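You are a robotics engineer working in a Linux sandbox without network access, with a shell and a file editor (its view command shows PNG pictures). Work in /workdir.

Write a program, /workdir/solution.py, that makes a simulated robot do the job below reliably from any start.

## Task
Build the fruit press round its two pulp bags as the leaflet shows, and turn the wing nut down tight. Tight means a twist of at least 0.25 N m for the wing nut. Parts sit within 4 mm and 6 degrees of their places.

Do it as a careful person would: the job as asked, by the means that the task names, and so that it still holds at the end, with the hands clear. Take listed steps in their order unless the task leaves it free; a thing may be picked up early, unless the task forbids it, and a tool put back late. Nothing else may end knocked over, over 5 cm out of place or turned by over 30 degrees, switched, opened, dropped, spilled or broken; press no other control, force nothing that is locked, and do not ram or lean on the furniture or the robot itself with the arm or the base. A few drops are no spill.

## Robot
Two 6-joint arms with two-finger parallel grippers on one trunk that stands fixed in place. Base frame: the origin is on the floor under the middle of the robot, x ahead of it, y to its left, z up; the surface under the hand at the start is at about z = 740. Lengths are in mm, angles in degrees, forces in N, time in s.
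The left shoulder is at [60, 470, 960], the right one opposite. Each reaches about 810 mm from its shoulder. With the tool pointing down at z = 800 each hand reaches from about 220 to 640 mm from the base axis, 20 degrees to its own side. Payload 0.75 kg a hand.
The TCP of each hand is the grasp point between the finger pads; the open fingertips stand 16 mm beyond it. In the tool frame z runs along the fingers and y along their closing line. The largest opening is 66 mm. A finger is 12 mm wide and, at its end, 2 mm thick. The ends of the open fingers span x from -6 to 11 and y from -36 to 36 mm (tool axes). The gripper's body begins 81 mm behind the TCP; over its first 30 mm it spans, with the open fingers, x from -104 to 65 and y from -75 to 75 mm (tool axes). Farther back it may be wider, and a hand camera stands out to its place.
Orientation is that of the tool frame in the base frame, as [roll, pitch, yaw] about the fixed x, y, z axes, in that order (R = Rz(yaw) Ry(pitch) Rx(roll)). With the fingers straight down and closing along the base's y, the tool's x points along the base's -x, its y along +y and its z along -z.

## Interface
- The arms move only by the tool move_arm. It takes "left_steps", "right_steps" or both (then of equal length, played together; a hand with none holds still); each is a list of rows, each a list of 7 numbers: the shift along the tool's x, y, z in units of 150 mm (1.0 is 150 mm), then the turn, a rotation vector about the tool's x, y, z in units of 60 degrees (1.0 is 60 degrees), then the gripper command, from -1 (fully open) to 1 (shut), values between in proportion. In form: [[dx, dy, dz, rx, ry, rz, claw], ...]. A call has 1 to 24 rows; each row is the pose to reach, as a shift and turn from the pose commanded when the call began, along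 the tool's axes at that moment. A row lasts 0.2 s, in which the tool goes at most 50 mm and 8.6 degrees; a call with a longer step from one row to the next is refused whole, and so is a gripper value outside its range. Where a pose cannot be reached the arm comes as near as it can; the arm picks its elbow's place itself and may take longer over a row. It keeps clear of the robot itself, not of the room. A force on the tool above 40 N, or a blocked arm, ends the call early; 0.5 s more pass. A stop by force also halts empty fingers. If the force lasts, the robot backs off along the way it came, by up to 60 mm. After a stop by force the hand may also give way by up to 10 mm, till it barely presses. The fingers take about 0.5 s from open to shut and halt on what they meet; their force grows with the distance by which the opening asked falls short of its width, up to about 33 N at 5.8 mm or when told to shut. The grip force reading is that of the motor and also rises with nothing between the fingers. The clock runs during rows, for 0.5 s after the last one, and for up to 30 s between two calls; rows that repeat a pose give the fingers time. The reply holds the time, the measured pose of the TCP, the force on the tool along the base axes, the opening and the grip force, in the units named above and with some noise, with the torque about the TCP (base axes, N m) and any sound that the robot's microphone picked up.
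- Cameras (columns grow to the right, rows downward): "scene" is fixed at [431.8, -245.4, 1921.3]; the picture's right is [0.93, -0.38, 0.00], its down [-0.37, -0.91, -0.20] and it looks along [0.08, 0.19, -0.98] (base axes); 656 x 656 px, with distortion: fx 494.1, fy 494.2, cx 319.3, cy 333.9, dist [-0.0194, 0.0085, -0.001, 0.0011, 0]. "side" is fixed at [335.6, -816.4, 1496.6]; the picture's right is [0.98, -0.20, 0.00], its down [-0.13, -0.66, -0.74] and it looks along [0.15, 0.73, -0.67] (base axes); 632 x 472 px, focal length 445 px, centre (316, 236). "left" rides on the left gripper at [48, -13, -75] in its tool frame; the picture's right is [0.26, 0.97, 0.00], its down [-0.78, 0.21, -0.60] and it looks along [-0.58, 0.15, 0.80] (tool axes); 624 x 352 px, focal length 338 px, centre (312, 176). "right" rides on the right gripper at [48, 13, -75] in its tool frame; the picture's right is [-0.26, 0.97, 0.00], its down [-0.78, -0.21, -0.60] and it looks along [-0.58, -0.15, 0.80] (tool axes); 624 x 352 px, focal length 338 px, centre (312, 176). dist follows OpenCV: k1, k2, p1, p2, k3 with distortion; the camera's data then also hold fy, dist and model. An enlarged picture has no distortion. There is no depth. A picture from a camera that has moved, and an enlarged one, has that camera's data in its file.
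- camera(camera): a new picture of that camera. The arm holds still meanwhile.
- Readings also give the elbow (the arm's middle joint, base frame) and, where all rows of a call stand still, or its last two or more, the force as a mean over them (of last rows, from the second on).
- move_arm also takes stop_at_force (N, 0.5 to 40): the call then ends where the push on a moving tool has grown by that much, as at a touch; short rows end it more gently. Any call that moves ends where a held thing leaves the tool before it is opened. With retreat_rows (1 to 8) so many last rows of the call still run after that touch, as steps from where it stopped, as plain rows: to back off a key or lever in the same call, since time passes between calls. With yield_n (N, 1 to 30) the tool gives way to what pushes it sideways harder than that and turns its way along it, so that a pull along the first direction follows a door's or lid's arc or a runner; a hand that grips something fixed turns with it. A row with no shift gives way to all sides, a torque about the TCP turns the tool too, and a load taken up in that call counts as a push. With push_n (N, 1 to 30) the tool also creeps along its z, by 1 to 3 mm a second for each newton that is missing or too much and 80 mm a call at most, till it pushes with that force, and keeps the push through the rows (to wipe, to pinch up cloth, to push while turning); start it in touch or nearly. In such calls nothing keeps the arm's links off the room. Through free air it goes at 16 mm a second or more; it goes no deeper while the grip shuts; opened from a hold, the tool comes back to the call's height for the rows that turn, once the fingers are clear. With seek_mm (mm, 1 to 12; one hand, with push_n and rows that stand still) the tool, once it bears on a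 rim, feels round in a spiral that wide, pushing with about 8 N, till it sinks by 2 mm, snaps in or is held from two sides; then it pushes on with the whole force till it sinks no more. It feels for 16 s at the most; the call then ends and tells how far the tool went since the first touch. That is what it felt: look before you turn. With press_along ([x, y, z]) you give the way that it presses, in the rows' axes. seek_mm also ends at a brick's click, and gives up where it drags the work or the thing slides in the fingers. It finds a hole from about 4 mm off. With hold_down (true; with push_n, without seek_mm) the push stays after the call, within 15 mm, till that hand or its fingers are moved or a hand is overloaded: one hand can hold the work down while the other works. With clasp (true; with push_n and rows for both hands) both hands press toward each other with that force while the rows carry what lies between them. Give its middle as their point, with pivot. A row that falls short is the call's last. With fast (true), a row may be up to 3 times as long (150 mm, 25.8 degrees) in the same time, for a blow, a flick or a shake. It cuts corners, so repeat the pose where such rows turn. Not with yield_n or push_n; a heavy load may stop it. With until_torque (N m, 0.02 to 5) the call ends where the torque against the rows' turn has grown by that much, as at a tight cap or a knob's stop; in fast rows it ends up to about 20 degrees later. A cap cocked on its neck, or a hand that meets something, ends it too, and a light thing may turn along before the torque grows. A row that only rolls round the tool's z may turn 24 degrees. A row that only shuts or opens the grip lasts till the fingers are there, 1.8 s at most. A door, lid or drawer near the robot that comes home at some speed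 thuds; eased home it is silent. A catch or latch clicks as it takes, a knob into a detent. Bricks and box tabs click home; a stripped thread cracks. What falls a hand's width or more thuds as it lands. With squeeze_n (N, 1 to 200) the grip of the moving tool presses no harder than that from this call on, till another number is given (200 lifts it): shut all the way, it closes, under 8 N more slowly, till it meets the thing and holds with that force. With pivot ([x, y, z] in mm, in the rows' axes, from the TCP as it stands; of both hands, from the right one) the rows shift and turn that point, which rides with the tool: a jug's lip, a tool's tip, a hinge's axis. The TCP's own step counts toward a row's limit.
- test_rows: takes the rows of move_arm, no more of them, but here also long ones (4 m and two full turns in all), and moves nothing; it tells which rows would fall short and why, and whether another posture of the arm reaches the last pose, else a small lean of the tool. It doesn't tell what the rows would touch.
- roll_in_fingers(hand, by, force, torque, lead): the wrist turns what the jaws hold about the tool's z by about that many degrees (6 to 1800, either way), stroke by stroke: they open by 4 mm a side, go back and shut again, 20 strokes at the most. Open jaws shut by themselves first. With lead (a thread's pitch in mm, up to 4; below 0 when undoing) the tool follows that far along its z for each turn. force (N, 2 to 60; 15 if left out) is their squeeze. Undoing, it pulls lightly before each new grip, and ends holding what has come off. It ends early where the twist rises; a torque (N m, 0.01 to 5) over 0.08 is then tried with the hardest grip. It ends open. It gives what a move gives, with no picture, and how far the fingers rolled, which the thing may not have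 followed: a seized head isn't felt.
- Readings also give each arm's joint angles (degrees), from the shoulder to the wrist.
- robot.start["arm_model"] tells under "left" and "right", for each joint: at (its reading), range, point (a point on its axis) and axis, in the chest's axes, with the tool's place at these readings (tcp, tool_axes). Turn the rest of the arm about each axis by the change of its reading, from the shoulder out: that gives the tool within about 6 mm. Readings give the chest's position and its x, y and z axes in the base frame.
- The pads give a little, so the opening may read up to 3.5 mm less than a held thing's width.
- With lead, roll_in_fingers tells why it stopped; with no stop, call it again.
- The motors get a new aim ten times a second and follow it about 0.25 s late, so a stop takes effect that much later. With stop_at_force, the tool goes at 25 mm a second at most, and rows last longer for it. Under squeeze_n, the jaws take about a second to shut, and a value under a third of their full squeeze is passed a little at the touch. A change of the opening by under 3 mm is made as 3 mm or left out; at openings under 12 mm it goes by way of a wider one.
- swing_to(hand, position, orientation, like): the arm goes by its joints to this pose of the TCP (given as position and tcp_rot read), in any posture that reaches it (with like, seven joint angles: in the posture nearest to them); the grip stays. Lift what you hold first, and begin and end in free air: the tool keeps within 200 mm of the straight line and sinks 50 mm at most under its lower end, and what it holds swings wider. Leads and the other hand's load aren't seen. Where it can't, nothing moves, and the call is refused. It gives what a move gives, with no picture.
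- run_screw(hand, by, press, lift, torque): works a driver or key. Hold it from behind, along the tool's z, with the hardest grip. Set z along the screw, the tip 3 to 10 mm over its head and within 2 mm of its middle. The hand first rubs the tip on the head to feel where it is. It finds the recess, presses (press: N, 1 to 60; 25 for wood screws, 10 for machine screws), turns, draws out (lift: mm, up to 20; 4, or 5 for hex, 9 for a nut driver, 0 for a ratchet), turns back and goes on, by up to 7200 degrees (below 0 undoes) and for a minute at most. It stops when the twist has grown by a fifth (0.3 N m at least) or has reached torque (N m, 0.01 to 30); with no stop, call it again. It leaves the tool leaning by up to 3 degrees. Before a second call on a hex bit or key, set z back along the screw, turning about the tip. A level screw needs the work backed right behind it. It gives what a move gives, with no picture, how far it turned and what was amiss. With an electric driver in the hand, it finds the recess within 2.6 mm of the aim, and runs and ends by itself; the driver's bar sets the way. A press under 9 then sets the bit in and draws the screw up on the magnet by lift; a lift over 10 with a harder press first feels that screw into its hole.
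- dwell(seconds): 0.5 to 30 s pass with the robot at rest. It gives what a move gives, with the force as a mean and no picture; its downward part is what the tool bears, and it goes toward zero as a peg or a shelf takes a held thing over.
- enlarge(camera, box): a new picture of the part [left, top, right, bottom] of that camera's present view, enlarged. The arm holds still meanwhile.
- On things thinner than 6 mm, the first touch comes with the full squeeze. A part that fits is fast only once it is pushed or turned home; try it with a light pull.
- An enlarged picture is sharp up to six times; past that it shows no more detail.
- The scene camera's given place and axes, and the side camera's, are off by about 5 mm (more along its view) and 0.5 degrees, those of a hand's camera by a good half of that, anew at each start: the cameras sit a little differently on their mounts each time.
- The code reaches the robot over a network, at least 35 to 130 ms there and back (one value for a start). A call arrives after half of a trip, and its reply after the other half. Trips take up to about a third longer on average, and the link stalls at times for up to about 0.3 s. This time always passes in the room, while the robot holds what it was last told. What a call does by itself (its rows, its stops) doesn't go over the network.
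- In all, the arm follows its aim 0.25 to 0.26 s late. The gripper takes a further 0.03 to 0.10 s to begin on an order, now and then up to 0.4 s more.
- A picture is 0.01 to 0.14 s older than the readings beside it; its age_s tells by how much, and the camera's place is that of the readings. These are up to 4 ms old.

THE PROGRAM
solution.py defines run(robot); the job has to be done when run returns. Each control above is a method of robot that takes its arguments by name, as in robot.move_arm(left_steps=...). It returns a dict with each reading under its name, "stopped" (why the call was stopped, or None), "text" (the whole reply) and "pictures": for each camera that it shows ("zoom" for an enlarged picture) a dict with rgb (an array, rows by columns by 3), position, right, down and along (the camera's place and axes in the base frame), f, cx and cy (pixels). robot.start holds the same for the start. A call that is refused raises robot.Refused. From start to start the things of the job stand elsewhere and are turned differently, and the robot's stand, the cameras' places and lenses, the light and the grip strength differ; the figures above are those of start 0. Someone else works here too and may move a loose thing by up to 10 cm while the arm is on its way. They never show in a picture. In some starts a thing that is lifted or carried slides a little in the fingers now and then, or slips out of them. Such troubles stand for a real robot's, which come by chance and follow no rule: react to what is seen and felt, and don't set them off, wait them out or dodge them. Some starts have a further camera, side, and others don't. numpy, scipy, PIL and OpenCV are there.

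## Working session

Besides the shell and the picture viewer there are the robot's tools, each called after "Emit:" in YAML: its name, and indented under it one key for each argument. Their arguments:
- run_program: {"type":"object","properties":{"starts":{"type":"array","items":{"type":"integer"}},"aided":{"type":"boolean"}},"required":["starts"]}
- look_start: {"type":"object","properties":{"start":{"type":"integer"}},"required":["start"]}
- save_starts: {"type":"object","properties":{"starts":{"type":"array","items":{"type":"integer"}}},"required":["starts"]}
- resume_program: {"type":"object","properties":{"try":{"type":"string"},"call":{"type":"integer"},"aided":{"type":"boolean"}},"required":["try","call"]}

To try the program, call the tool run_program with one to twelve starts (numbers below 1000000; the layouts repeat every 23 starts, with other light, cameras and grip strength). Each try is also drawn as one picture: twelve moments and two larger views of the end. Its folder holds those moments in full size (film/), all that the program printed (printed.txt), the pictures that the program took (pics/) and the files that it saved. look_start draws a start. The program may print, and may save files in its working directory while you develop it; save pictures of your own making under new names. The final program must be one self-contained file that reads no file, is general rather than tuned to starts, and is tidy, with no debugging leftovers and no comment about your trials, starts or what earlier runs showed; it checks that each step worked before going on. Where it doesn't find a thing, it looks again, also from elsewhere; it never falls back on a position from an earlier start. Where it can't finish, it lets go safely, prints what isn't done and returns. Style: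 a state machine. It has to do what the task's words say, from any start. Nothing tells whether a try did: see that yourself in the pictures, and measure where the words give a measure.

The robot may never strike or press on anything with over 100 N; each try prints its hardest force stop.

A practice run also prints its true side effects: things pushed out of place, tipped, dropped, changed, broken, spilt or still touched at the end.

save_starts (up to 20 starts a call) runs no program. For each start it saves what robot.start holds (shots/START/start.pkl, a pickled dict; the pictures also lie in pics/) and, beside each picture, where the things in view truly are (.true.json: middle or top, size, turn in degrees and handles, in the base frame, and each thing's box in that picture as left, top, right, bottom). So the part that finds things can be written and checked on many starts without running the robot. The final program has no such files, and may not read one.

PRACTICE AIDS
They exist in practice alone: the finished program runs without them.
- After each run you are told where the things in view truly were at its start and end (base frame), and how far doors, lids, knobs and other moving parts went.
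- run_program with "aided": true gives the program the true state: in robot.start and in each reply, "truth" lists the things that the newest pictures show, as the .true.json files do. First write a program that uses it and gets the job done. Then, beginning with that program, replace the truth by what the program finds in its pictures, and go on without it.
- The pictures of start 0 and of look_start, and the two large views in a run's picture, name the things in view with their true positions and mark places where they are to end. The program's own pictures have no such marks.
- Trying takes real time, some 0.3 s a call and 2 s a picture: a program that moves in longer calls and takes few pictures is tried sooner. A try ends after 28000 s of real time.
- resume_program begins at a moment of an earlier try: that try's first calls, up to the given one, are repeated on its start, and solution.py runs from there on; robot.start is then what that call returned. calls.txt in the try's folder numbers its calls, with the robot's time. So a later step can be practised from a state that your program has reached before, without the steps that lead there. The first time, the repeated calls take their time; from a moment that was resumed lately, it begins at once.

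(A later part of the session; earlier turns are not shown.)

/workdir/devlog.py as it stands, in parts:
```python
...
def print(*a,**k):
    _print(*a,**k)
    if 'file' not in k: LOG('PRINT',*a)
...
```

```bash
cd /workdir && cat src/80_machine.py && cat src/50_planner.py
```

```text
# ---------------------------------------------------------------- the state machine

class State(enum.Enum):
    (START, SURVEY, CHOOSE, NUDGE, PICK, EXAMINE, CARRY, HAND_OVER, PUT, LAY_DOWN, CHECK, ADJUST, CRANK, TIGHTEN,
     RECOVER, FINISH, END) = range(17)


class Builder:
    """Works through the leaflet. Each state is a method that returns the next state."""
    # How many setbacks it takes for one part, and in all, before it gives up.
    PATIENCE, ENDURANCE = 20, 70

    def __init__(self, robot):
        self.cell, self.jobs, self.snug, self.tight = Cell(robot), list(LEAFLET), False, False
        self.plan = self.values = self.placed = self.sought = self.troubled = None
        self.surveys = self.passes = self.adjustments = self.twists = 0
        self.mishaps = self.misses = self.setbacks = self.all_setbacks = 0
        self.failures, self.nudges, self.flaws = [], [], []

    @property
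    def job(self):
        return self.jobs[0].at(self.cell.press)

    @property
    def holder(self):
        return next((arm for arm in self.cell.arms if arm.load), None)

    def run(self, state=State.START):
        while state is not State.END:
            try:
                state = getattr(self, state.name.lower())()
            except (Trouble, self.cell.robot.Refused, ArithmeticError, LookupError, ValueError, cv2.error) as trouble:
                print(f"{state.name}: {trouble}")
                self.troubled, state = state, self.set_back(State.RECOVER)

    def set_back(self, state):
        """Counts a setback; gives the state, or FINISH if there have been too many."""
        self.setbacks, self.all_setbacks = self.setbacks + 1, self.all_setbacks + 1
        return state if self.setbacks < self.PATIENCE and self.all_setbacks < self.ENDURANCE else State.FINISH

    def start(self):
        self.cell.find_press()
        return State.SURVEY

    def survey(self):
        """Looks round the part with which something went otherwise than planned; if it is not there, all over the bench."""
        sought, self.sought = self.sought, None
        self.surveys += 1
        self.cell.survey(30 * heading(137 * self.surveys) * (self.surveys > 1), sought)
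        return State.SURVEY if sought and self.cell.lacks(sought.kind) else State.CHOOSE

    def rate_grasps(self):
        self.values = {arm: self.job.values(arm, self.cell.obstacles()) for arm in self.cell.arms}

    def plan_for(self, parts):
        """A Taking of one of the parts; a Nudge instead if there is none, or only a doubtful one."""
        task = self.cell.arms, parts, self.job, self.values, self.cell.obstacles, self.failures
        taking, stuck = plan_taking(*task), self.misses % 3 == 2
        doubtful = taking and taking.leaning and self.job.kind.weight < LIGHT and len(self.nudges) % 4 < 3
        nudge = plan_nudging(*task, self.nudges) if not taking or stuck or doubtful else None
        return nudge if nudge and (not taking or stuck or nudge.final or taking.score < 3) else taking

    def choose(self):
        """Plans to take a part for the next place, or to move one so that it can be taken.
        One that lies on the press goes first; if it is stuck in the place itself, it has to stay."""
        cell, job = self.cell, self.job
        parts = [part for part in cell.loose if part.kind is job.kind]
        if not parts:
            raise Trouble(f"no {job.kind.name} is in view")
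        self.rate_grasps()
        on_press = [part for part in parts if np.hypot(*part.middle[:2]) < 100 and part.middle[2] > 800]
        for some in filter(None, (on_press, parts)):
            self.plan = self.plan_for(some)
            if self.plan:
                return State.NUDGE if isinstance(self.plan, Nudge) else State.PICK
            for part in on_press:
                if np.linalg.norm(part.middle - job.middle) < 15:
                    cell.loose.remove(part)
                    self.flaws.append(f"set a {part.kind.name} right")
                    return self.build_in(part)
        raise Trouble(f"no {job.kind.name} can be taken")

    def attempt(self, skill):
        """Carries out the plan for a loose part; if that fails, the part has to be found anew."""
        part, tool = self.plan.part, self.plan.tool
        self.sought = part
        try:
            return skill(self.cell, self.plan)
        except Trouble:
            self.failures.append(tool)
            self.misses, part.quality = self.misses + 1, 0.0
            raise

    def nudge(self):
        self.nudges.append(self.plan)
        self.attempt(nudge_part)
        self.misses = 0
        return self.set_back(State.SURVEY)

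    def pick(self):
        self.passes = self.mishaps = self.adjustments = 0
        return State.CARRY if self.attempt(pick) else State.EXAMINE

    def examine(self):
        """Finds out how the load sits now. The hoop would swivel if it were held out sideways."""
        arm = self.holder
        if arm.load.kind is not HOOP:
            examine(self.cell, arm)
        elif not look_in_hand(self.cell, arm) or abs(arm.opening - HOOP_WALL) > 2.2:
            return State.LAY_DOWN
        return State.CARRY

    def carry(self):
        """Plans to put the load in its place, else to pass it to the other hand, else to lay it down."""
        arm, other, obstacles = self.holder, self.cell.other(self.holder), self.cell.obstacles()
        self.placed = self.sought = None
        if self.mishaps >= 3:
            return State.LAY_DOWN
        hold = arm, arm.load, arm.width
        putting, passing = plan_putting(*hold, self.job, obstacles), None
        poor = not self.passes and putting and putting.score < self.values[other].max() - PASSING - 2
        if poor or (not putting and self.passes < 4):
            passing = plan_passing(*hold, other, self.values[other], obstacles)
        if not putting and not passing and self.passes < 3 and arm.load.kind.weight < LIGHT:
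            passing = plan_lending(*hold, other, self.values[arm], obstacles)
        self.plan = passing or putting
        return State.HAND_OVER if passing else State.PUT if putting else State.LAY_DOWN

    def hand_over(self):
        as_planned = hand_over(self.cell, self.holder, *self.plan)
        self.passes += 1
        return State.CARRY if as_planned else State.EXAMINE

    def put(self):
        self.cell.travel(self.holder, self.plan.way_in.q[-1], self.plan.sweep)
        self.placed = Part(self.job.kind, self.plan.goal)
        put(self.cell, self.holder, self.job, self.plan, self.placed)
        return State.CHECK

    def lay_down(self):
        self.sought = lay_down(self.cell, self.holder)
        return self.set_back(State.SURVEY)

    def check(self):
        """Measures the part that was just put; it may need shifting, or taking out again."""
        cell, seen = self.cell, inspect(self.cell, self.placed)
        level, height = misfit(seen, self.placed.pose)
        if seen.quality > CLEAR_FIT and seen.kind in SHIFTABLE and WELL < level < 3 and height < 1 and self.adjustments < 3:
            self.plan = plan_adjusting(cell.arms, seen, self.placed.pose, cell.obstacles())
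            if self.plan:
                return State.ADJUST
        self.placed = None
        if seen.quality < CLEAR_FIT:
            raise Trouble(f"the {seen.kind.name} is not in its place")
        if max(level, height) < 1:
            return self.build_in(seen)
        print(f"CHECK: the {seen.kind.name} does not sit right")
        cell.loose.append(seen)
        return self.set_back(State.CHOOSE)

    def adjust(self):
        self.adjustments += 1
        self.cell.loose.append(self.plan.part)
        try:
            adjust(self.cell, self.plan, self.placed.pose)
        finally:
            self.cell.loose.remove(self.plan.part)
        return State.CHECK

    def build_in(self, part):
        self.cell.built.append(part)
        self.jobs.pop(0)
        self.setbacks, self.misses, self.nudges = 0, 0, []
        return State.CHOOSE if self.jobs else State.CRANK

    def crank(self):
        if thread_left(self.cell) > STROKE:
            crank_nut(self.cell)
        return State.TIGHTEN

    def tighten(self):
        went, self.snug, self.tight = twist_nut(self.cell, self.snug)
        self.twists += 1
        if self.tight:
            return State.FINISH
        return State.CRANK if went > 8 and self.twists < 40 else self.set_back(State.CRANK)

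    def recover(self):
        """Frees the hands, and finds out what they hold."""
        cell = self.cell
        self.mishaps += 1
        reply = cell.robot.dwell(seconds=0.5)
        for arm in cell.arms:
            arm.read(reply)
            arm.slack.forget()
            if arm.opening < 4:
                arm.hold(None)
        for arm in sorted(cell.arms, key=lambda arm: arm.load is not None):
            other = cell.other(arm)
            near = other.solids() + bodies(filter(None, (other.load and other.held, not self.holder and self.placed)))
            if not arm.load and arm.claw == 1 and arm.opening > 4:
                arm.set_jaws(arm.opening + 2 * STAND_OFF)
            if arm.room(arm.q, cell.obstacles() + GROUND + near) < 15:
                back_off(cell, arm, [Z] if arm.load else backward(arm.tool), near)
        if self.holder:
            return State.CARRY if self.troubled is State.EXAMINE else State.EXAMINE
        if not self.jobs:
            self.jobs, self.placed = LEAFLET[-1:], cell.built.pop()
        if self.setbacks % 4 == 3:
            self.sought = None
        return State.START if cell.scene is None else State.CHECK if self.placed else State.SURVEY

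    def finish(self):
        """Lets go, clears the hands, and tells what is left to do."""
        steps = [functools.partial(lay_down, self.cell, self.holder)] * (self.holder is not None)
        for step in steps + [functools.partial(self.cell.park, arm) for arm in self.cell.arms]:
            try:
                step()
            except (Trouble, self.cell.robot.Refused) as trouble:
                print(f"FINISH: {trouble}")
        left = self.flaws + [f"fit the {job.kind.name}" for job in self.jobs] + ["tighten the wing nut"] * (not self.tight)
        print("Not done: " + ", ".join(left) if left else "The press is built and the wing nut is tight.")
        return State.END


def run(robot):
    Builder(robot).run()


# ---------------------------------------------------------------- planning moves

# How far each finger stands off a part before taking it from the bench or the other hand, and after letting it go.
STAND_OFF, RECEIVING, LET_GO = 5.0, 8.0, 2.5
# What it costs if the other hand, or the same one, has to take a part anew.
PASSING, RETAKING = 5.0, 11.0
# Changes of the joints that raise the hand, and that draw it in toward the shoulder.
LIFT, FOLD = np.array([[0, -1.0, 0, 0, 0, 0], [0, -0.9, 1.6, 0, -0.7, 0]])


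def comfort(q):
    """Zero for an easy posture, less near a straight elbow or wrist or a joint's end, -inf for none."""
    elbow, wrist = q[..., 2], np.abs(q[..., 4])
    spare = np.minimum(q - LOWEST, HIGHEST - q).min(-1)
    strain = np.maximum(45 - elbow, 0) / 7 + np.maximum(30 - wrist, 0) / 5 + np.maximum(15 - spare, 0) / 5
    return np.where((spare > 5) & (wrist > 12), -strain, -np.inf)


def postures(arm, tools):
    """The joint angles along short tool paths (path, stop) in both wrist postures, and each path's comfort."""
    q = arm.calibration.joints(tools)
    return q, np.where((np.abs(np.diff(q, axis=1)) > 50).any((1, 3)), -np.inf, comfort(q).min(1))


def hand_room(tools, openings, obstacles, most=5.0):
    """How far a gripper is from the obstacles; its fingertips may brush the ground."""
    points = hand_points(tools, openings)
    ground = GROUND.gap(points, HAND_BALLS[:, 3], most).min(-1)
    return np.minimum(obstacles.gap(points, HAND_BALLS[:, 3], most).min(-1), 4 + 2 * ground)


def appraise(arm, tools, openings, obstacles):
    """A score for each short tool path (path, stop), with the joint angles at its first stop."""
    q, ease = postures(arm, tools)
    ease = ease - 0.002 * np.abs(np.nan_to_num(q[:, 0] - arm.q)).max(-1)
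    openings, room = np.broadcast_to(openings, tools.shape[:2]), np.where(np.isfinite(ease).any(1), 5.0, 0.0)
    for stop in range(tools.shape[1]):
        live = room > 0
        room[live] = np.minimum(room[live], hand_room(tools[live, stop], openings[live, stop], obstacles))
    return np.where(room > 0, ease.max(1) + room, -np.inf), q[np.arange(len(q)), 0, ease.argmax(1)]


def ranked(scores, most):
    """The indices of the best finite scores."""
    order = np.argsort(-scores)[:most]
    return order[np.isfinite(scores[order])]


class Way:
    """A way out of a tight spot: two shifts from it, and the joint angles at the spot and after each shift."""

    def __init__(self, shifts, q, score):
        self.shifts, self.q, self.score = shifts, q, score

    def outward(self, tool):
        return shift(self.shifts) @ tool


def way_out(arm, tool, q, opening, obstacles, liked, load=None, fit=lambda shifts: True):
    """The roomiest Way from a tool pose whose shifts are fit, in one of the liked directions if they are free;
    None if there is none."""
    posture, obstacles = int(q[4] < 0), obstacles + GROUND
    points, radii = hand_points(tool, opening), HAND_BALLS[:, 3]
    if load:
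        points = np.vstack([points, apply(tool @ load.pose, load.kind.dots)])
        radii = np.append(radii, np.zeros(len(load.kind.dots)))
    sunk = np.minimum(obstacles.gap(points, radii, 0), 0)
    first_choice = [[35 * way, 70 * way] for way in unit(liked)]
    others = [[50 * way, 115 * way] for way in unit([*liked, *(AROUND[::2] + 3 * Z)])]
    others += [[35 * way, 70 * way] for way in unit([*(AROUND + 0.3 * Z), *(AROUND + 1.3 * Z)])]
    others += [[far * way + 2 * Z, (far + 10) * way + 56 * Z] for far in (28, 65) for way in AROUND]
    for shifts in (np.array(first_choice), np.array(others)):
        first, last = shifts[:, :1], shifts[:, 1:]
        stops = np.hstack([first * [[0.15], [0.4], [0.7], [1]], first + (last - first) * [[0.3], [0.65], [1]]])
        angles, ease = postures(arm, shift(np.hstack([0 * first, stops])) @ tool)
        live = np.nonzero(np.isfinite(ease[:, posture]))[0]
        for stop in (1, 3):
            live = live[(obstacles.gap(points + stops[live, stop, None], radii, 0) - sunk).min(-1) > -1]
        gaps = (obstacles.gap(points + stops[live][:, :, None], radii, 25) - sunk).min(-1)
        wanted = 1 + 0.3 * np.linalg.norm(stops[live], axis=2)
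        scores = 4 * (np.minimum(gaps / wanted, 1).mean(1) - 1) + 0.3 * ease[live, posture] - 0.2 * live / len(shifts)
        for i in ranked(np.where((gaps.min(1) > -1) & (gaps[:, -1] > 12), scores, -np.inf), 10):
            if fit(shifts[live[i]]):
                return Way(shifts[live[i]], angles[live[i], [0, 4, 7], posture], scores[i])
    return None


def passable(arm, corners, obstacles):
    """Whether the arm stays clear between postures; near the ends it may be as close as it is there."""
< truncated lines 321-402 >
...    keep &= kind.solids.distance(hand_points(poses, widths), 1).min(1) > -1.5
        if kind is BOARD:
            # Pinched off its middle, a board is a wedge, which fingers that lie along it do not hold.
            keep &= (np.abs(poses[:, 1] @ [*PAD, 1]) < 12) | (np.abs(poses[:, 0, 1]) < 0.9) | (np.abs(poses[:, 1, 2]) < 0.8)
        self.poses, self.widths, self.merits = kind.twins[:, None] @ poses[keep], widths[keep], merits[keep]

    @staticmethod
    @functools.cache
    def of(kind):
        return Grasps(kind)


class Job:
    """A place for a part: any of some goals. entry: how high above it the part is still free. drops: the
    heights above it at which the part may be let go, with their merits. play: how far off it may be aimed."""

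    def __init__(self, kind, goals, entry, drops, play):
        self.kind, self.goals, self.entry, self.drops, self.play = kind, goals.reshape(-1, 4, 4), entry, drops, play

    def at(self, T):
        return Job(self.kind, T @ self.goals, self.entry, self.drops, self.play)

    @property
    def middle(self):
        return self.goals[0, :3, 3]

    @property
    def poised(self):
        return self.entry + 4

    def appraise(self, arm, tools, widths, drop, obstacles):
        """Scores and joint angles for the tool poses that hold the part at a goal, letting go at the height drop."""
        heights = [drop, drop, self.poised, (drop + self.poised) / 2][:3 + (self.poised - drop > 40)]
        openings = np.reshape(widths, (-1, 1)) + 2 * LET_GO * (np.arange(len(heights)) == 0)
        return appraise(arm, shift(np.outer(heights, Z)) @ tools[:, None], openings, obstacles)

    def values(self, arm, obstacles):
        """How good each of the kind's grasps is for this job."""
        grasps = Grasps.of(self.kind)
        tools = (self.goals[:, None, None] @ grasps.poses).reshape(-1, 4, 4)
        widths, values = np.resize(grasps.widths, len(tools)), np.full(len(tools), -np.inf)
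        for drop, merit in self.drops:
            left = values < merit + 3
            values[left] = np.maximum(values[left], self.appraise(arm, tools[left], widths[left], drop, obstacles)[0] + merit)
        return values.reshape(-1, len(grasps.widths)).max(0) + grasps.merits


class Taking:
    """How an arm takes a part: the tool in the part's frame as it comes (approach) and once the jaws have
    squared the part (grasp), the opening before and the width after, and the way in. taker is the arm
    that is to take the part anew before it goes into the press, if any."""

    def __init__(self, arm, part, approach, grasp, opening, width, q, score, taker=None):
        self.arm, self.part, self.approach, self.grasp = arm, part, approach, grasp
        self.opening, self.width, self.q, self.score, self.taker = opening, width, q, score, taker
        self.way = None

    @property
    def tool(self):
        return self.part.pose @ self.approach

    @property
    def leaning(self):
        """Whether the jaws come far more tilted than the faces that they take."""
        return abs(self.part.pose[2] @ (self.grasp - self.approach)[:, 1]) > 0.3

    def find_way(self, obstacles):
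        """Plans a way in on which the hand's camera has the part in view."""
        def in_view(shifts):
            return min(self.arm.sight(tool, self.opening, self.part, obstacles) for tool in shift(shifts) @ self.tool) >= 10

        self.way = way_out(self.arm, self.tool, self.q, self.opening, obstacles + self.part.solids, backward(self.tool),
                           fit=in_view)
        return self.way is not None


class Putting:
    """How an arm sets a part down: the goal, the height of letting go, and the ways in and out."""

    def __init__(self, goal, drop, way_in, way_back, score):
        self.goal, self.drop, self.way_in, self.way_back, self.score = goal, drop, way_in, way_back, score
        self.sweep = [*way_in.q, *way_back.q]


def pointing(azimuths, pitch, flip):
    """Tool orientations that point inward from some azimuths, pitched down, with the closing line level."""
    return turn(Z, azimuths) @ turn(Y, -90 - pitch) @ turn(Z, flip)


def backward(tool):
    """The directions in which open fingers best come and go; the first keeps the work in the camera's view."""
    return [0.35 * tool[:3, 0] - tool[:3, 2], -tool[:3, 2], Z]


def plan_putting(arm, load, width, job, obstacles):
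    """The best Putting for a load as it is held; None if there is none."""
    goals, options = (job.goals[:, None] @ load.kind.twins).reshape(-1, 4, 4), []
    for drop, merit in job.drops:
        scores, q = job.appraise(arm, goals @ inv(load.pose), width, drop, obstacles)
        options += [(scores[i] + merit, goals[i], drop, q[i]) for i in ranked(scores, 3)]
    for score, goal, drop, q in sorted(options, key=lambda option: -option[0])[:5]:
        low, high = shift([drop * Z, job.poised * Z]) @ goal @ inv(load.pose)
        way_in = way_out(arm, high, q, width, obstacles, [Z], load)
        way_back = way_in and way_out(arm, low, q, width + 2 * LET_GO, obstacles + load.kind.solids.at(goal), backward(low))
        if way_back:
            return Putting(goal, drop, way_in, way_back, score + way_in.score)
    return None


def laying(arm, kind, rest, obstacles):
    """A Job that lays a part on any free spot of the mat, as in the pose rest."""
    spots = np.array(list(itertools.product(range(-170, 70, 45), SIDE[arm.hand] * np.arange(150, 400, 45), [0])))
    goals = (shift(spots)[:, None] @ turn(Z, np.arange(0, 360, 30)) @ rest).reshape(-1, 4, 4)
    points = apply(goals, kind.outline)
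    room = np.where(GROUND.distance(points * [1, 1, 0] + (MAT - 1) * Z, 1).max(1) < 0, obstacles.distance(points).min(1), 0)
    return Job(kind, goals[np.argsort(-room)[:max(12, min(120, (room > 25).sum()))]], 8, [(0, 0), (4, -2), (8, -6)], 3.0)


def over_mat(arm, ys, zs):
    """Spots between the robot and the press from which a part would fall onto the mat; ys are from the robot's middle."""
    trunk = apply(arm.calibration.base, 330 * X[None])[0]
    return np.array(list(itertools.product(max(trunk[0], -185) + np.array([0, 45]), trunk[1] + np.array(ys), zs)))


def plan_passing(giver, load, width, taker, values, obstacles):
    """Where a giver holds its load for the taker (readings), and the taker's Taking; None if there is no way."""
    grasps = Grasps.of(load.kind)
    twin, index = np.nonzero(np.broadcast_to(values > values.max() - 6, grasps.poses.shape[:2]))
    tools, openings = load.pose @ grasps.poses[twin, index], grasps.widths[index] + 2 * RECEIVING
    hand, room = finger_solids(width + 2 * STAND_OFF) + HAND_SOLID, np.full(len(tools), 8.0)
    for back, away in ((0, 0), (25, 0), (0, 25), (60, 0), (0, 60)):
        live = room > 2
        points = hand_points(shift(away * Z) @ tools[live] @ shift(-back * Z), openings[live])
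        room[live] = np.minimum(room[live], hand.gap(points, HAND_BALLS[:, 3], 8).min(1))
    worth = np.where(room > 2, values[index] + 0.6 * room - 2 * tools[:, 2, 2], -np.inf)

    spots = over_mat(giver, (-70, 0, 70), (920, 1000))
    turns = (turn(Z, -SIDE[giver.hand] * np.arange(-20, 141, 20))[:, None, None]
             @ turn(Y, np.arange(60, 181, 20))[:, None] @ turn(Z, np.arange(0, 360, 30))).reshape(-1, 4, 4)
    holds = shift(np.resize(spots, (len(turns) + 1, 3))[np.random.default_rng(0).permutation(len(turns))]) @ turns
    holds = holds @ shift(-load.middle)
    q_giver, ease = postures(giver, holds[:, None] @ shift([0 * Z, -60 * Z]))
    ease = ease - 0.006 * np.abs(np.nan_to_num(q_giver[:, 0] - giver.q)).max(-1)
    good = ranked(ease.max(1), len(holds))
    good = good[(hand_room(holds[good], width, obstacles, 25) > 24)
                & (obstacles.distance(apply(holds[good] @ load.pose, load.kind.outline), 30).min(1) > 25)]
    holds, q_giver, ease = holds[good], q_giver[good, 0, ease[good].argmax(1)], ease[good].max(1)

    for i in ranked(worth, 40)[::4]:
        scores, q_taker = appraise(taker, holds[:, None] @ tools[i] @ shift([0 * Z, -60 * Z]), openings[i], obstacles.grown(15))
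        scores = scores + ease - 0.002 * holds[:, 2, 3]
        for k in ranked(scores, 3):
            grasp = grasps.poses[twin[i], index[i]]
            taking = Taking(taker, Part(load.kind, holds[k] @ load.pose), grasp, grasp, openings[i],
                            grasps.widths[index[i]], q_taker[k], values[index[i]])
            if taking.find_way(obstacles + giver.solids(q_giver[k], width)):
                return q_giver[k], taking
    return None


def plan_lending(giver, load, width, taker, values, obstacles):
    """A passing after which the giver can take the part back with a grasp of good value; None if there is none."""
    passing = plan_passing(giver, load, width, taker, Grasps.of(load.kind).merits, obstacles)
    lent = passing and Part(load.kind, inv(passing[1].grasp))
    return passing if passing and plan_passing(taker, lent, passing[1].width, giver, values, obstacles) else None


def plan_showing(arm, obstacles):
    """Two tool poses in free air in which the scene camera sees a load from the side, and the readings at the first."""
    spots = over_mat(arm, SIDE[arm.hand] * np.array([20, 120]), (1040, 1090))
    turns = turn(Z, -SIDE[arm.hand] * np.arange(0, 91, 30))[:, None, None] @ turn(Y, 100) @ turn(
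        Z, np.array([(90, 40), (90, 140), (-90, -40), (-90, -140)]))
    paths = (shift(spots)[:, None, None, None] @ turns).reshape(-1, 2, 4, 4)
    scores, q = appraise(arm, paths, arm.opening, obstacles)
    scores = scores + obstacles.distance(paths[:, 0, :3, 3], 130) / 10
    if not np.isfinite(scores.max()):
        raise Trouble(f"the {arm.hand} arm has no room to show what it holds")
    return paths[scores.argmax()], q[scores.argmax()]


def fallen(part):
    """Whether a part is a bag that lies on its flat or its round side, where it is too wide for the jaws."""
    return part.kind is BAG and abs(part.pose[2, 2]) < 0.4 and abs(part.pose[2, 0]) > 0.75


def jammed(part):
    """Whether a part is a stave that stands so close to the sockets that it may be stuck between two."""
    return part.kind is STAVE and abs(part.pose[2, 2]) > 0.9 and 3 < RACK_SOLID.distance(part.middle - 48 * Z) < 20


def pinned(part, obstacles):
    """Whether something lies on a part or stands over it."""
    points = apply(part.pose, part.kind.dots)
    sunk = np.minimum(obstacles.distance(points, 0), 0)
    return (obstacles.distance(points + 9 * Z, 0) - sunk).min() < -2


def pick_options(arm, part, obstacles, yaw, lean, stand_off):
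    """For each grasp of a part, the best way to come at it: score, tool pose, twin, opening and joint angles.

    The hand comes turned about the vertical by yaw, and leaning toward its shoulder by lean.
    """
    grasps, skew = Grasps.of(part.kind), np.hypot(yaw, lean)
    tools = part.pose @ grasps.poses
    if skew:
        outward = part.middle - arm.shoulder
        pinches = tools @ shift(PAD)
        pinches[..., :3, :3] = rot(lean * unit(np.cross(outward, Z))) @ rot(yaw * Z) @ pinches[..., :3, :3]
        tools, obstacles = pinches @ shift(-PAD), obstacles + part.solids
    openings = np.minimum(grasps.widths + 2 * stand_off + 0.5 * skew, FULL_OPENING)
    scores, q = appraise(arm, tools.reshape(-1, 1, 4, 4) @ shift([0 * Z, -25 * Z]),
                         np.tile(openings, len(tools))[:, None], obstacles)
    scores = scores.reshape(tools.shape[:2])
    # The sleeve is best seen from above, and the fingers creep up a jammed stave as they pull.
    scores -= 8 * (part.kind is SLEEVE) * (1 + tools[..., 2, 2])
    scores -= jammed(part) * (tools[..., 2, :] @ [*PAD, 1] - part.middle[2] - 10).clip(0) / 5
    best = scores.argmax(0), np.arange(len(openings))
    return (scores[best] - 0.12 * abs(yaw) - 0.2 * abs(lean), tools[best], grasps.poses[best],
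            openings, q.reshape(tools.shape[:2] + (6,))[best])


SQUARE = [(0, 0, STAND_OFF)]
ASKEW = [(0, 0, 3)] + [(yaw, lean, 3) for yaw in (0, -13, 13, -26, 26) for lean in (0, 12, 24, -12, -24) if yaw or lean]


def likeness(tools, others):
    """How many of the other tool poses are much like each of the tools."""
    return sum((np.linalg.norm(tools[..., :3, 3] - T[:3, 3], axis=-1) < 20) & (np.abs(tools[..., :3, 1] @ T[:3, 1]) > 0.9)
               & (tools[..., :3, 2] @ T[:3, 2] > 0.95) for T in others)


def plan_picking(arms, parts, job, values, surroundings, failures, styles):
    """The best Taking of one of the parts that lets the job be done, if need be by way of the other hand
    or by taking the part anew with the same one.

    values[arm] rates the grasps for the job; surroundings(part) gives the obstacles without that part;
    failures are tool poses that did not work. Parts beside the press go first, while they can be got at.
    """
    grasps, options, best = Grasps.of(job.kind), [], max(value.max() for value in values.values())
    for part, (arm, other), style in itertools.product(parts, (arms, arms[::-1]), styles):
        if np.linalg.norm(part.middle - arm.shoulder) > 830 or fallen(part):
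            continue
        obstacles = surroundings(part)
        scores, tools, squared, openings, q = pick_options(arm, part, obstacles, *style)
        beside = np.hypot(*part.middle[:2]) < 200 and part.middle[0] > -60
        scores = scores + 12 * min(part.quality, 0.62) - 10 * pinned(part, obstacles) - 7 * likeness(tools, failures) + 6 * beside
        for taker, total in ((None, scores + values[arm]),
                             (other, scores + grasps.merits + values[other].max() - PASSING),
                             (arm, scores + grasps.merits + best - RETAKING)):
            options += [Taking(arm, part, inv(part.pose) @ tools[i], squared[i], openings[i], grasps.widths[i], q[i],
                               total[i], taker) for i in ranked(total, 18)[::3]]
    for taking in sorted(options, key=lambda taking: -taking.score)[:40]:
        arm, taker, obstacles = taking.arm, taking.taker, surroundings(taking.part)
        load = Part(job.kind, inv(taking.grasp))
        then = laying(arm, job.kind, job.kind.rests[0], obstacles) if taker is arm else job
        if (taking.find_way(obstacles)
                and way_out(arm, taking.tool, taking.q, taking.width, obstacles, [Z], Part(job.kind, inv(taking.approach)))
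                and (plan_passing(arm, load, taking.width, taker, values[taker], obstacles) if taker not in (None, arm)
                     else plan_putting(arm, load, taking.width, then, obstacles))):
            return taking
    return None


def plan_taking(*task):
    """A square Taking if there is a good one, else the better of that and a skewed one."""
    square = plan_picking(*task, SQUARE)
    if square and square.score > 3:
        return square
    return max(filter(None, (square, plan_picking(*task, ASKEW))), key=lambda taking: taking.score, default=None)
```

```bash
cd /workdir && W=200 ./lg 30 293 676 740 | cut -c1-200; W=200 ./lg 30 277 522 590 | cut -c1-180
```

```text
925s c676 jaws l 35 -> 34.9 force 0.0
928s c677 glide l 115mm miss [0.1 -0.1 -0.3] F [1 -0 -3] open 34.9
928s c677 CHECK stave 
928s c678 pan q0.82 n118 [0.1 -0.2 -0.2]
928s c679 cam 256 none
928s c680 cam 257 q0.86 n183 [0.1 0.4 0.1] [0.01,-0.04,0.04]
928s c680 fit101 inspect stave q0.75 views [255,256,257] d [0.3 0.2 0.6 0.2 -0.1 -1.2] at [-55.2 18.2 852.6]
928s c680 MISFIT stave [0.2,0.03] [0.3 0.2 0.6 0.2 -0.1 -1.2]
928s c680 CHOOSE stave 
928s c680 NUDGE stave nudge top stave[121 226 754] left tip[129 277 763] dir[0.37,-0.03,-0.93] stroke[20 62 0] to[141 288 745] score -4.1
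962s c681 swing r [0 -45 117 0 105 0] 1 err [0.2 -0.5 0.2 0.1 -0.1 0.2]
963s c682 jaws l 0 -> 0.0 force 21.8
967s c683 swing_to [38 31 0 75 10 14 66] [38.3,31.8,0.0,75.7,10.8,13.9,65.6]
971s c685 swing l [26 44 67 -13 48 118] 2 err [-0 -0.2 0.4 -0.4 -0.5 0.3]
972s c686 glide l 0mm miss [0.7 0.8 0 ] F [-9 4 0] open 0.0
972s c687 fit102 close_in stave q0.75 views [258] d [-0 -0 1 0.7 -2.2 0.4] at [121.1 226.2 755.1]
974s c688 glide l 32mm miss [0.7 -0.9 0.5] F [-1 0 3] open 0.0
974s c689 fit103 close_in stave q0.80 views [258,259] d [-0.1 -0.1 1.5 1.3 -2.1 0.5] at [121 226.2 755.6]
976s c690 glide l 34mm miss [0.7 0.3 0.6] F [-9 4 3] open 0.0
977s c691 glide l 8mm miss [1 0.9 -0.8] F [12 -4 -0] open 0.0
978s c692 glide l 17mm miss [-0.7 1 -1.9] F [5 -1 -2] open 0.0
979s c693 glide l 17mm miss [-0.8 2.3 -2.2] F [-1 0 -1] open 0.0
980s c694 glide l 16mm miss [-1.7 2.6 -3.8] F [6 -2 -1] open 0.0
981s c695 glide l 16mm miss [-0.6 1.6 -0.8] F [-3 2 1] open 0.0
982s c696 glide l 1mm miss [-0.6 0.3 -0.5] F [-6 1 2] open 0.0
984s c697 glide l 7mm miss [0.1 -0.4 0.3] F [-11 3 3] open 0.0
986s c698 glide l 69mm miss [0.1 -1.6 -1.7] F [11 -4 -3] open 0.0
986s c698 SURVEY stave 
989s c699 swing l [0 -45 117 0 105 0] 1 err [0.1 -0.2 -0.2 -0.1 -0 0.3]
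989s c699 swing_to [0 -45 0 117 0 105 0] [-0.1,-45.3,0.0,116.9,-0.1,105.0,0.0]
990s c700 swing_to [0 -45 0 117 0 105 0] [-0.1,-45.2,0.0,117.5,0.1,105.1,0.0]
991s c702 pan q0.84 n202 [0.1 -0.1 -0.1]
991s c710 cam top q0.86 n433 [0.2 0 0 ] [0.0,-0.01,-0.0]
997s c711 swing l [34 11 89 15 63 47] 1 err [-0.1 0.1 -0.2 -0.2 0.5 -0 ]
998s c712 glide l 4mm miss [1 1.1 -0.3] F [1 0 2] open 0.0
998s c713 cam 269 q0.83 n92 [-0.4 0.2 -0.6] [0.01,0.06,0.04]
1000s c714 swing l [12 25 83 42 72 22] 1 err [-0.3 -0.3 0.2 -0.2 -0 0.3]
1001s c715 glide l 7mm miss [-0.3 -0.5 1 ] F [-3 1 1] open 0.0
1001s c716 cam 270 q0.86 n83 [-0.1 -0 -0.2] [0.03,0.05,-0.02]
1003s c717 swing l [7 10 102 33 56 29] 1 err [0.1 -0.1 0 0 -0.2 -0.1]
1004s c718 glide l 5mm miss [-0.4 -1.2 -1.1] F [-2 -0 2] open 0.0
1004s c719 cam 271 q0.82 n53 [-0.1 0.1 -0.3] [0.14,0.09,0.13]
1006s c720 swing l [-7 31 87 62 78 17] 1 err [-0.2 -0.2 0.2 0.1 -0.2 -0.5]
1007s c721 glide l 6mm miss [0.1 -0.4 0.3] F [-5 0 2] open 0.0
1007s c722 cam 272 q0.84 n62 [-0 0 -0.3] [0.1,0.02,0.01]
1010s c723 swing l [0 -45 117 0 105 0] 1 err [-0.1 -0.4 -0.2 0 0.1 -0.2]
1010s c723 survey hoo[-128,253,762]q73 blo[-180,-87,764]q74 nut[-153,-420,765]q70 bag[101,-323,795]q68 bag[126,-174,794]q68 blo[-182,-289,764]q67 pla[-169,-210,758]q67 boa[-24,-347,763]q65 boa[-2,-228
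1010s c723 cal left [-0.3 0.4 -0.1 2.6 0.2 -1.8] [0.2 -0.4 -3.7 0.2 0.1 0.1]
1010s c723 cal right [-0 0.2 0 -0.3 -0.2 -2 ] [1 -1.4 3.7 -0 0.1 0.1]
1010s c723 CHOOSE stave 
1010s c723 NUDGE stave nudge top stave[123 232 753] left tip[130 230 763] dir[0.39,-0.38,-0.84] stroke[20 62 0] to[143 294 745] score -12.8
1010s c723 jaws l 0 -> 0.0 force 22.3
1044s c724 swing l [19 41 78 23 34 -42] 1 err [0.2 -0.4 0.3 -0.1 -0.1 0.3]
1045s c725 glide l 1mm miss [-0.2 -1.4 2 ] F [-5 1 2] open 0.0
1045s c726 fit104 close_in stave q0.76 views [273] d [-1.4 -0.1 -1 0 5.8 0.4] at [121.1 231.6 752.5]
1047s c727 glide l 37mm miss [0.2 -0.9 1.9] F [-10 3 2] open 0.0
1047s c728 fit105 close_in stave q0.77 views [273,274] d [-1.5 1 -0.9 -0.9 6.1 -0.4] at [121 232.7 752.5]
1048s c729 glide l 34mm miss [0.8 -0.1 1.7] F [-10 5 2] open 0.0
1050s c730 glide l 6mm miss [4.9 4.5 2.9] F [14 -4 1] open 0.0
1051s c731 glide l 20mm miss [1 3.8 -1.3] F [-2 1 2] open 0.0
1052s c732 glide l 16mm miss [-1.4 3.8 -5.4] F [-11 3 3] open 0.0
1053s c733 glide l 16mm miss [-1.7 3.7 -4.4] F [-6 2 -0] open 0.0
1054s c734 glide l 17mm miss [-3.8 3.5 -10.1] F [-10 2 2] open 0.0
1055s c735 glide l 2mm miss [-1.3 0.5 -2 ] F [4 0 2] open 0.0
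1057s c736 glide l 7mm miss [0.3 0.6 0.1] F [-10 3 2] open 0.0
1059s c737 glide l 69mm miss [0.2 0.3 -2.1] F [11 -1 -4] open 0.0
1059s c737 SURVEY stave 
1062s c738 swing l [0 -45 117 0 105 0] 1 err [0.1 -0.3 -0.1 0.1 -0.1 0.5]
1062s c738 swing_to [0 -45 0 117 0 105 0] [0.2,-45.3,0.0,116.9,-0.1,105.0,0.4]
1063s c739 swing_to [0 -45 0 117 0 105 0] [-0.1,-45.1,0.0,117.0,0.0,105.1,0.0]
660s c522 glide r 69mm miss [-0.7 0.2 -1.4] F [7 5 -1] open 35.2
660s c522 CHECK stave 
660s c523 pan q0.79 n200 [0.1 -0.1 -0.1]
660s c524 cam 194 q0.82 n184 [-0.3 0.2 -0.1] [0.01,0.03,0.04]
660s c525 cam 195 q0.89 n130 [0.1 0 0.2] [0.01,-0.05,-0.02]
660s c525 fit83 inspect stave q0.76 views [193,194,195] d [0.3 0.1 1 -0.1 0 -0.6] at [-34 -47.1 853 ]
660s c525 MISFIT stave [0.1,0.08] [0.3 0.1 1 -0.1 0 -0.6]
660s c525 CHOOSE stave 
660s c525 NUDGE stave nudge side stave[111 296 757] left tip[115 224 757] dir[0.53,-0.12,-0.84] stroke[33 89 0] to[115 376 757] score 2.5
673s c526 swing r [0 -45 117 0 105 0] 1 err [0 -0.9 -0.1 0.1 0 0.2]
674s c527 jaws l 0 -> 0.0 force 15.3
677s c528 swing_to [23 38 0 79 -26 14 -12] [23.2,38.5,0.0,80.1,-27.3,13.8,-11.2]
681s c530 swing l [21 42 76 -10 28 18] 1 err [-0 -0.3 0.1 -0.3 0.3 0.3]
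682s c531 glide l 2mm miss [-0.4 0.8 0.7] F [-7 3 2] open 0.0
682s c532 fit84 close_in stave q0.80 views [196] d [0.4 -0.2 0.1 0.6 -0.4 0.6] at [111.8 296.3 757.3]
683s c533 glide l 35mm miss [-1.2 0.9 0.7] F [-8 4 4] open 0.0
683s c534 fit85 close_in stave q0.79 views [196,197] d [0.2 -0.3 0.3 0.5 -0.1 0.5] at [111.6 296.2 757.4]
685s c535 glide l 34mm miss [-0.9 0.1 1.4] F [-10 4 2] open 0.0
686s c536 glide l 5mm miss [-1.3 -6.7 1.5] F [8 -3 -3] open 0.0
688s c537 glide l 18mm miss [-0.7 -0.6 0.1] F [-9 1 2] open 0.0
690s c538 glide l 19mm miss [0.4 -1.4 -2 ] F [-10 2 4] open 0.0
691s c539 glide l 21mm miss [-0.6 1.3 -1.2] F [-1 1 -1] open 0.0
693s c540 glide l 19mm miss [-0.6 1.6 -2.9] F [-10 3 3] open 0.0
694s c541 glide l 19mm miss [-1.1 1.8 -3.6] F [-13 2 3] open 0.0
695s c542 glide l 1mm miss [-0.8 0.1 -0.4] F [-2 0 0] open 0.0
696s c543 glide l 16mm miss [0.6 -3.5 2.4] F [-9 2 3] open 0.0
698s c544 glide l 69mm miss [-0.8 -0.9 -1.6] F [12 -2 -4] open 0.0
698s c544 SURVEY stave 
702s c545 swing l [0 -45 117 0 105 0] 1 err [-0.2 -0.7 -0.1 0 0.2 -0.2]
702s c545 swing_to [0 -45 0 117 0 105 0] [0.0,-45.3,0.0,116.9,0.0,105.1,-0.1]
703s c546 swing_to [0 -45 0 117 0 105 0] [0.0,-45.2,0.0,117.2,0.0,105.3,0.2]
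704s c548 pan q0.82 n233 [0.1 -0.1 -0 ]
704s c556 cam top q0.84 n462 [0.4 -0.2 -0.1] [-0.01,-0.02,0.0]
709s c557 swing l [14 19 91 37 49 62] 1 err [-0.4 0 -0.2 0.1 0.3 -0.5]
710s c558 glide l 6mm miss [0 2 -1.8] F [-6 3 0] open 0.0
710s c559 cam 207 q0.68 n25 [-0 -0.2 0 ] [0.06,0.02,0.02]
712s c560 swing l [33 -4 111 -7 58 74] 1 err [0.3 -0.3 -0.1 -0.2 -0.3 0.5]
713s c561 glide l 8mm miss [0.3 -1.6 -1.9] F [-2 1 0] open 0.0
713s c562 cam 208 q0.84 n74 [-0.1 0.2 -0.6] [0.01,-0.06,-0.04]
715s c563 swing l [11 12 93 14 55 58] 1 err [0.1 -0.3 -0.5 -0.2 0.2 0.4]
716s c564 glide l 6mm miss [0.5 -2 4.3] F [1 -1 3] open 0.0
716s c565 cam 209 q0.87 n49 [-0.1 0.1 -0.1] [-0.01,0.0,0.0]
718s c566 swing l [-2 38 64 39 83 30] 1 err [0 0.2 -1 -0.3 0.3 0.4]
719s c567 glide l 8mm miss [1 -2.1 0 ] F [10 2 -1] open 0.0
719s c568 cam 210 q0.82 n59 [0.1 0.1 -0.4] [0.1,-0.01,0.03]
722s c569 swing l [0 -45 117 0 105 0] 1 err [0.1 -0.8 0.2 0.3 -0.2 -0.1]
722s c569 survey sta[109,144,757]q81 hoo[-126,204,761]q72 blo[-179,-76,764]q69 bag[107,-206,795]q66 nut[-198,-367,765]q66 boa[86,-415,763]q62 boa[-10,-195,763]q61 blo[124,-294,762]
722s c569 cal left [-0.4 -0.2 -0.2 1.2 0.7 -3.9] [-1.4 -3.2 2.5 -0 0 0.1]
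722s c569 cal right [0.1 0.2 -0.5 1.6 -1.3 -2 ] [2.2 -1.9 -4.1 0.3 0.1 0 ]
722s c569 CHOOSE stave 
722s c569 NUDGE stave nudge top stave[123 340 753] left tip[130 337 763] dir[0.48,-0.27,-0.84] stroke[0 125 0] to[123 465 752] score -6.0
722s c569 jaws l 0 -> 0.0 force 15.6
756s c570 swing l [4 41 77 24 33 -39] 1 err [-0.2 0.2 -1 0.2 0.7 -0.4]
756s c571 glide l 3mm miss [1.5 0.7 0.8] F [12 0 -3] open 0.0
756s c572 fit86 close_in stave q0.66 views [211] d [-0.6 0.3 0.8 -1.3 -2.6 -0.2] at [122.9 339.8 754.1]
758s c573 glide l 29mm miss [0.5 -0.4 4.7] F [-7 1 3] open 0.0
758s c574 fit87 close_in stave q0.51 views [211,212] d [-0.7 -0.3 0.4 -0.4 0.1 -1 ] at [122.8 339.2 753.7]
760s c575 glide l 3mm miss [0.3 -0.2 2.4] F [-10 1 2] open 0.0
761s c576 glide l 36mm miss [0.6 -0.2 2 ] F [-9 2 2] open 0.0
762s c577 glide l 6mm miss [1.6 0.1 2.7] F [12 -2 2] open 0.0
763s c578 glide l 23mm miss [-0.8 5.5 0.8] F [12 -1 -0] open 0.0
764s c579 glide l 16mm miss [1.9 3.7 -0.9] F [-5 0 6] open 0.0
765s c580 glide l 18mm miss [0.4 3.6 -0.1] F [11 -0 0] open 0.0
766s c581 glide l 18mm miss [-2.2 2.5 -5.1] F [-4 -1 3] open 0.0
767s c582 glide l 18mm miss [-1.4 2.5 -1.5] F [-4 -0 -1] open 0.0
768s c583 glide l 19mm miss [-4.3 1.7 -10 ] F [-10 -1 3] open 0.0
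769s c584 glide l 18mm miss [-3.3 1.4 -6.2] F [-3 -0 -1] open 0.0
770s c585 glide l 1mm miss [-0.9 1 -0.7] F [-3 1 1] open 0.0
771s c586 glide l 8mm miss [0.4 -0.3 0.5] F [-11 -2 2] open 0.0
773s c587 glide l 69mm miss [-1.6 0.1 -2.8] F [11 2 -5] open 0.0
773s c587 SURVEY stave 
777s c588 swing l [0 -45 117 0 105 0] 1 err [0.7 -0.2 -0.9 -0.3 0.4 0.8]
777s c588 swing_to [0 -45 0 117 0 105 0] [0.5,-45.1,0.0,116.6,-0.3,105.2,0.5]
778s c589 swing_to [0 -45 0 117 0 105 0] [0.1,-45.1,0.0,116.9,-0.1,105.1,0.3]
```

```bash
cd /workdir && python - <<'E'
import cv2,glob,numpy as np
for s,ks in ((277,(0,9,11,14)),(293,(0,3,-2,-1))):
    fs=sorted(glob.glob(f'runs/030_start{s}/survey*.jpg'),key=lambda f:int(f.split('survey')[1][:-4]))
    print([f.split('survey')[1] for f in fs]); print(cv2.imread(fs[0]).shape)
E
sed -n 1,60p src/20_kit.py; grep -n "STAVE" src/25_parts.py; grep -n "GROUND\|MAT_COLUMN" src/25_parts.py src/20_kit.py
```

```text
['24.jpg', '210.jpg', '225.jpg', '240.jpg', '255.jpg', '270.jpg', '285.jpg', '300.jpg', '315.jpg', '330.jpg', '345.jpg', '368.jpg', '383.jpg', '398.jpg', '413.jpg', '428.jpg', '451.jpg', '466.jpg', '481.jpg', '496.jpg', '511.jpg', '534.jpg', '549.jpg']
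(767, 1664, 3)
['24.jpg', '107.jpg', '241.jpg', '272.jpg', '287.jpg', '302.jpg', '317.jpg', '332.jpg', '347.jpg', '362.jpg', '377.jpg', '392.jpg', '407.jpg', '422.jpg', '437.jpg', '452.jpg', '467.jpg', '482.jpg', '497.jpg', '512.jpg', '527.jpg', '542.jpg', '565.jpg']
(767, 1664, 3)


# ---------------------------------------------------------------- the bench

TABLE, MAT, RACK, FLOOR, SPINDLE_TOP = 740.0, 752.0, 776.0, 818.0, 982.0
MAT_OUTLINE = oblong(330, 860) + [-50, 0]
SOCKETS = [oblong(39.4, 19.2) + [38.2 + x, 258.2 + y] for x in (-33, 33) for y in range(-92, 93, 46)]
PEG = circle(5.6, 12) + [-165.3, -155.3]

GROUND = Solids.box((-255, 600), (-590, 590), (TABLE - 40, TABLE)) + Solids.prism(MAT_OUTLINE, TABLE - 10, MAT)
MAT_COLUMN = Solids.prism(MAT_OUTLINE, 0, 2000)
RACK_SOLID = Solids.union(Solids.prism(outline, MAT - 10, RACK) for outline in SOCKETS) + Solids.prism(PEG, MAT - 10, MAT + 30)
BENCH = GROUND + RACK_SOLID
BENCH_EDGES = Edges.union([Edges.wall(MAT_OUTLINE, 0, MAT, "top", 16),
                           *(Edges.wall(outline, 0, RACK, "top", 14) for outline in SOCKETS)])
OTHER_EDGES = Edges.union([Edges.wall(oblong(900, 1180) + [195, 0], 0, TABLE, "top", 30),
                           Edges.wall(MAT_OUTLINE, TABLE, MAT, "foot", 16), Edges.wall(PEG, MAT, MAT + 30),
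                           *(Edges.wall(outline, MAT, RACK, "foot sides", 14) for outline in SOCKETS),
                           *(Edges.wall(oblong(31.4, 11.4)[::-1] + outline.mean(0), 0, RACK, "top", 14)
                             for outline in SOCKETS)])
# The counter beside the table and the leaflet's stand, with room for what lies on them.
FURNITURE = Solids.box((-300, 600), (-900, -600), (700, 830)) + Solids.box((370, 600), (-320, 320), (700, 1050))
132:STAVE = Kind("stave", 10, plain(oblong(10, 30), 120, 1.05), 0.025, WOOD,
151:KINDS = (HOOP, BAG, NUT, PLATE, BOARD, BLOCK, SLEEVE, STAVE)
src/20_kit.py:10:GROUND = Solids.box((-255, 600), (-590, 590), (TABLE - 40, TABLE)) + Solids.prism(MAT_OUTLINE, TABLE - 10, MAT)
src/20_kit.py:11:MAT_COLUMN = Solids.prism(MAT_OUTLINE, 0, 2000)
src/20_kit.py:13:BENCH = GROUND + RACK_SOLID
```

```bash
cd /workdir && python - <<'E'
import cv2,glob,numpy as np
ims=[]
for s,ks in ((277,(24,210,225,270,285,549)),(293,(24,241,272,527,542,565))):
    row=[cv2.imread(f'runs/030_start{s}/survey{k}.jpg')[40:460,130:860] for k in ks]
    row=[cv2.resize(r,None,fx=.72,fy=.72,interpolation=cv2.INTER_AREA) for r in row]
    ims+= [np.hstack(row[:3]),np.hstack(row[3:])]
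cv2.imwrite('tmp/a.png',np.vstack(ims))
E
```

```text
(no output)
```

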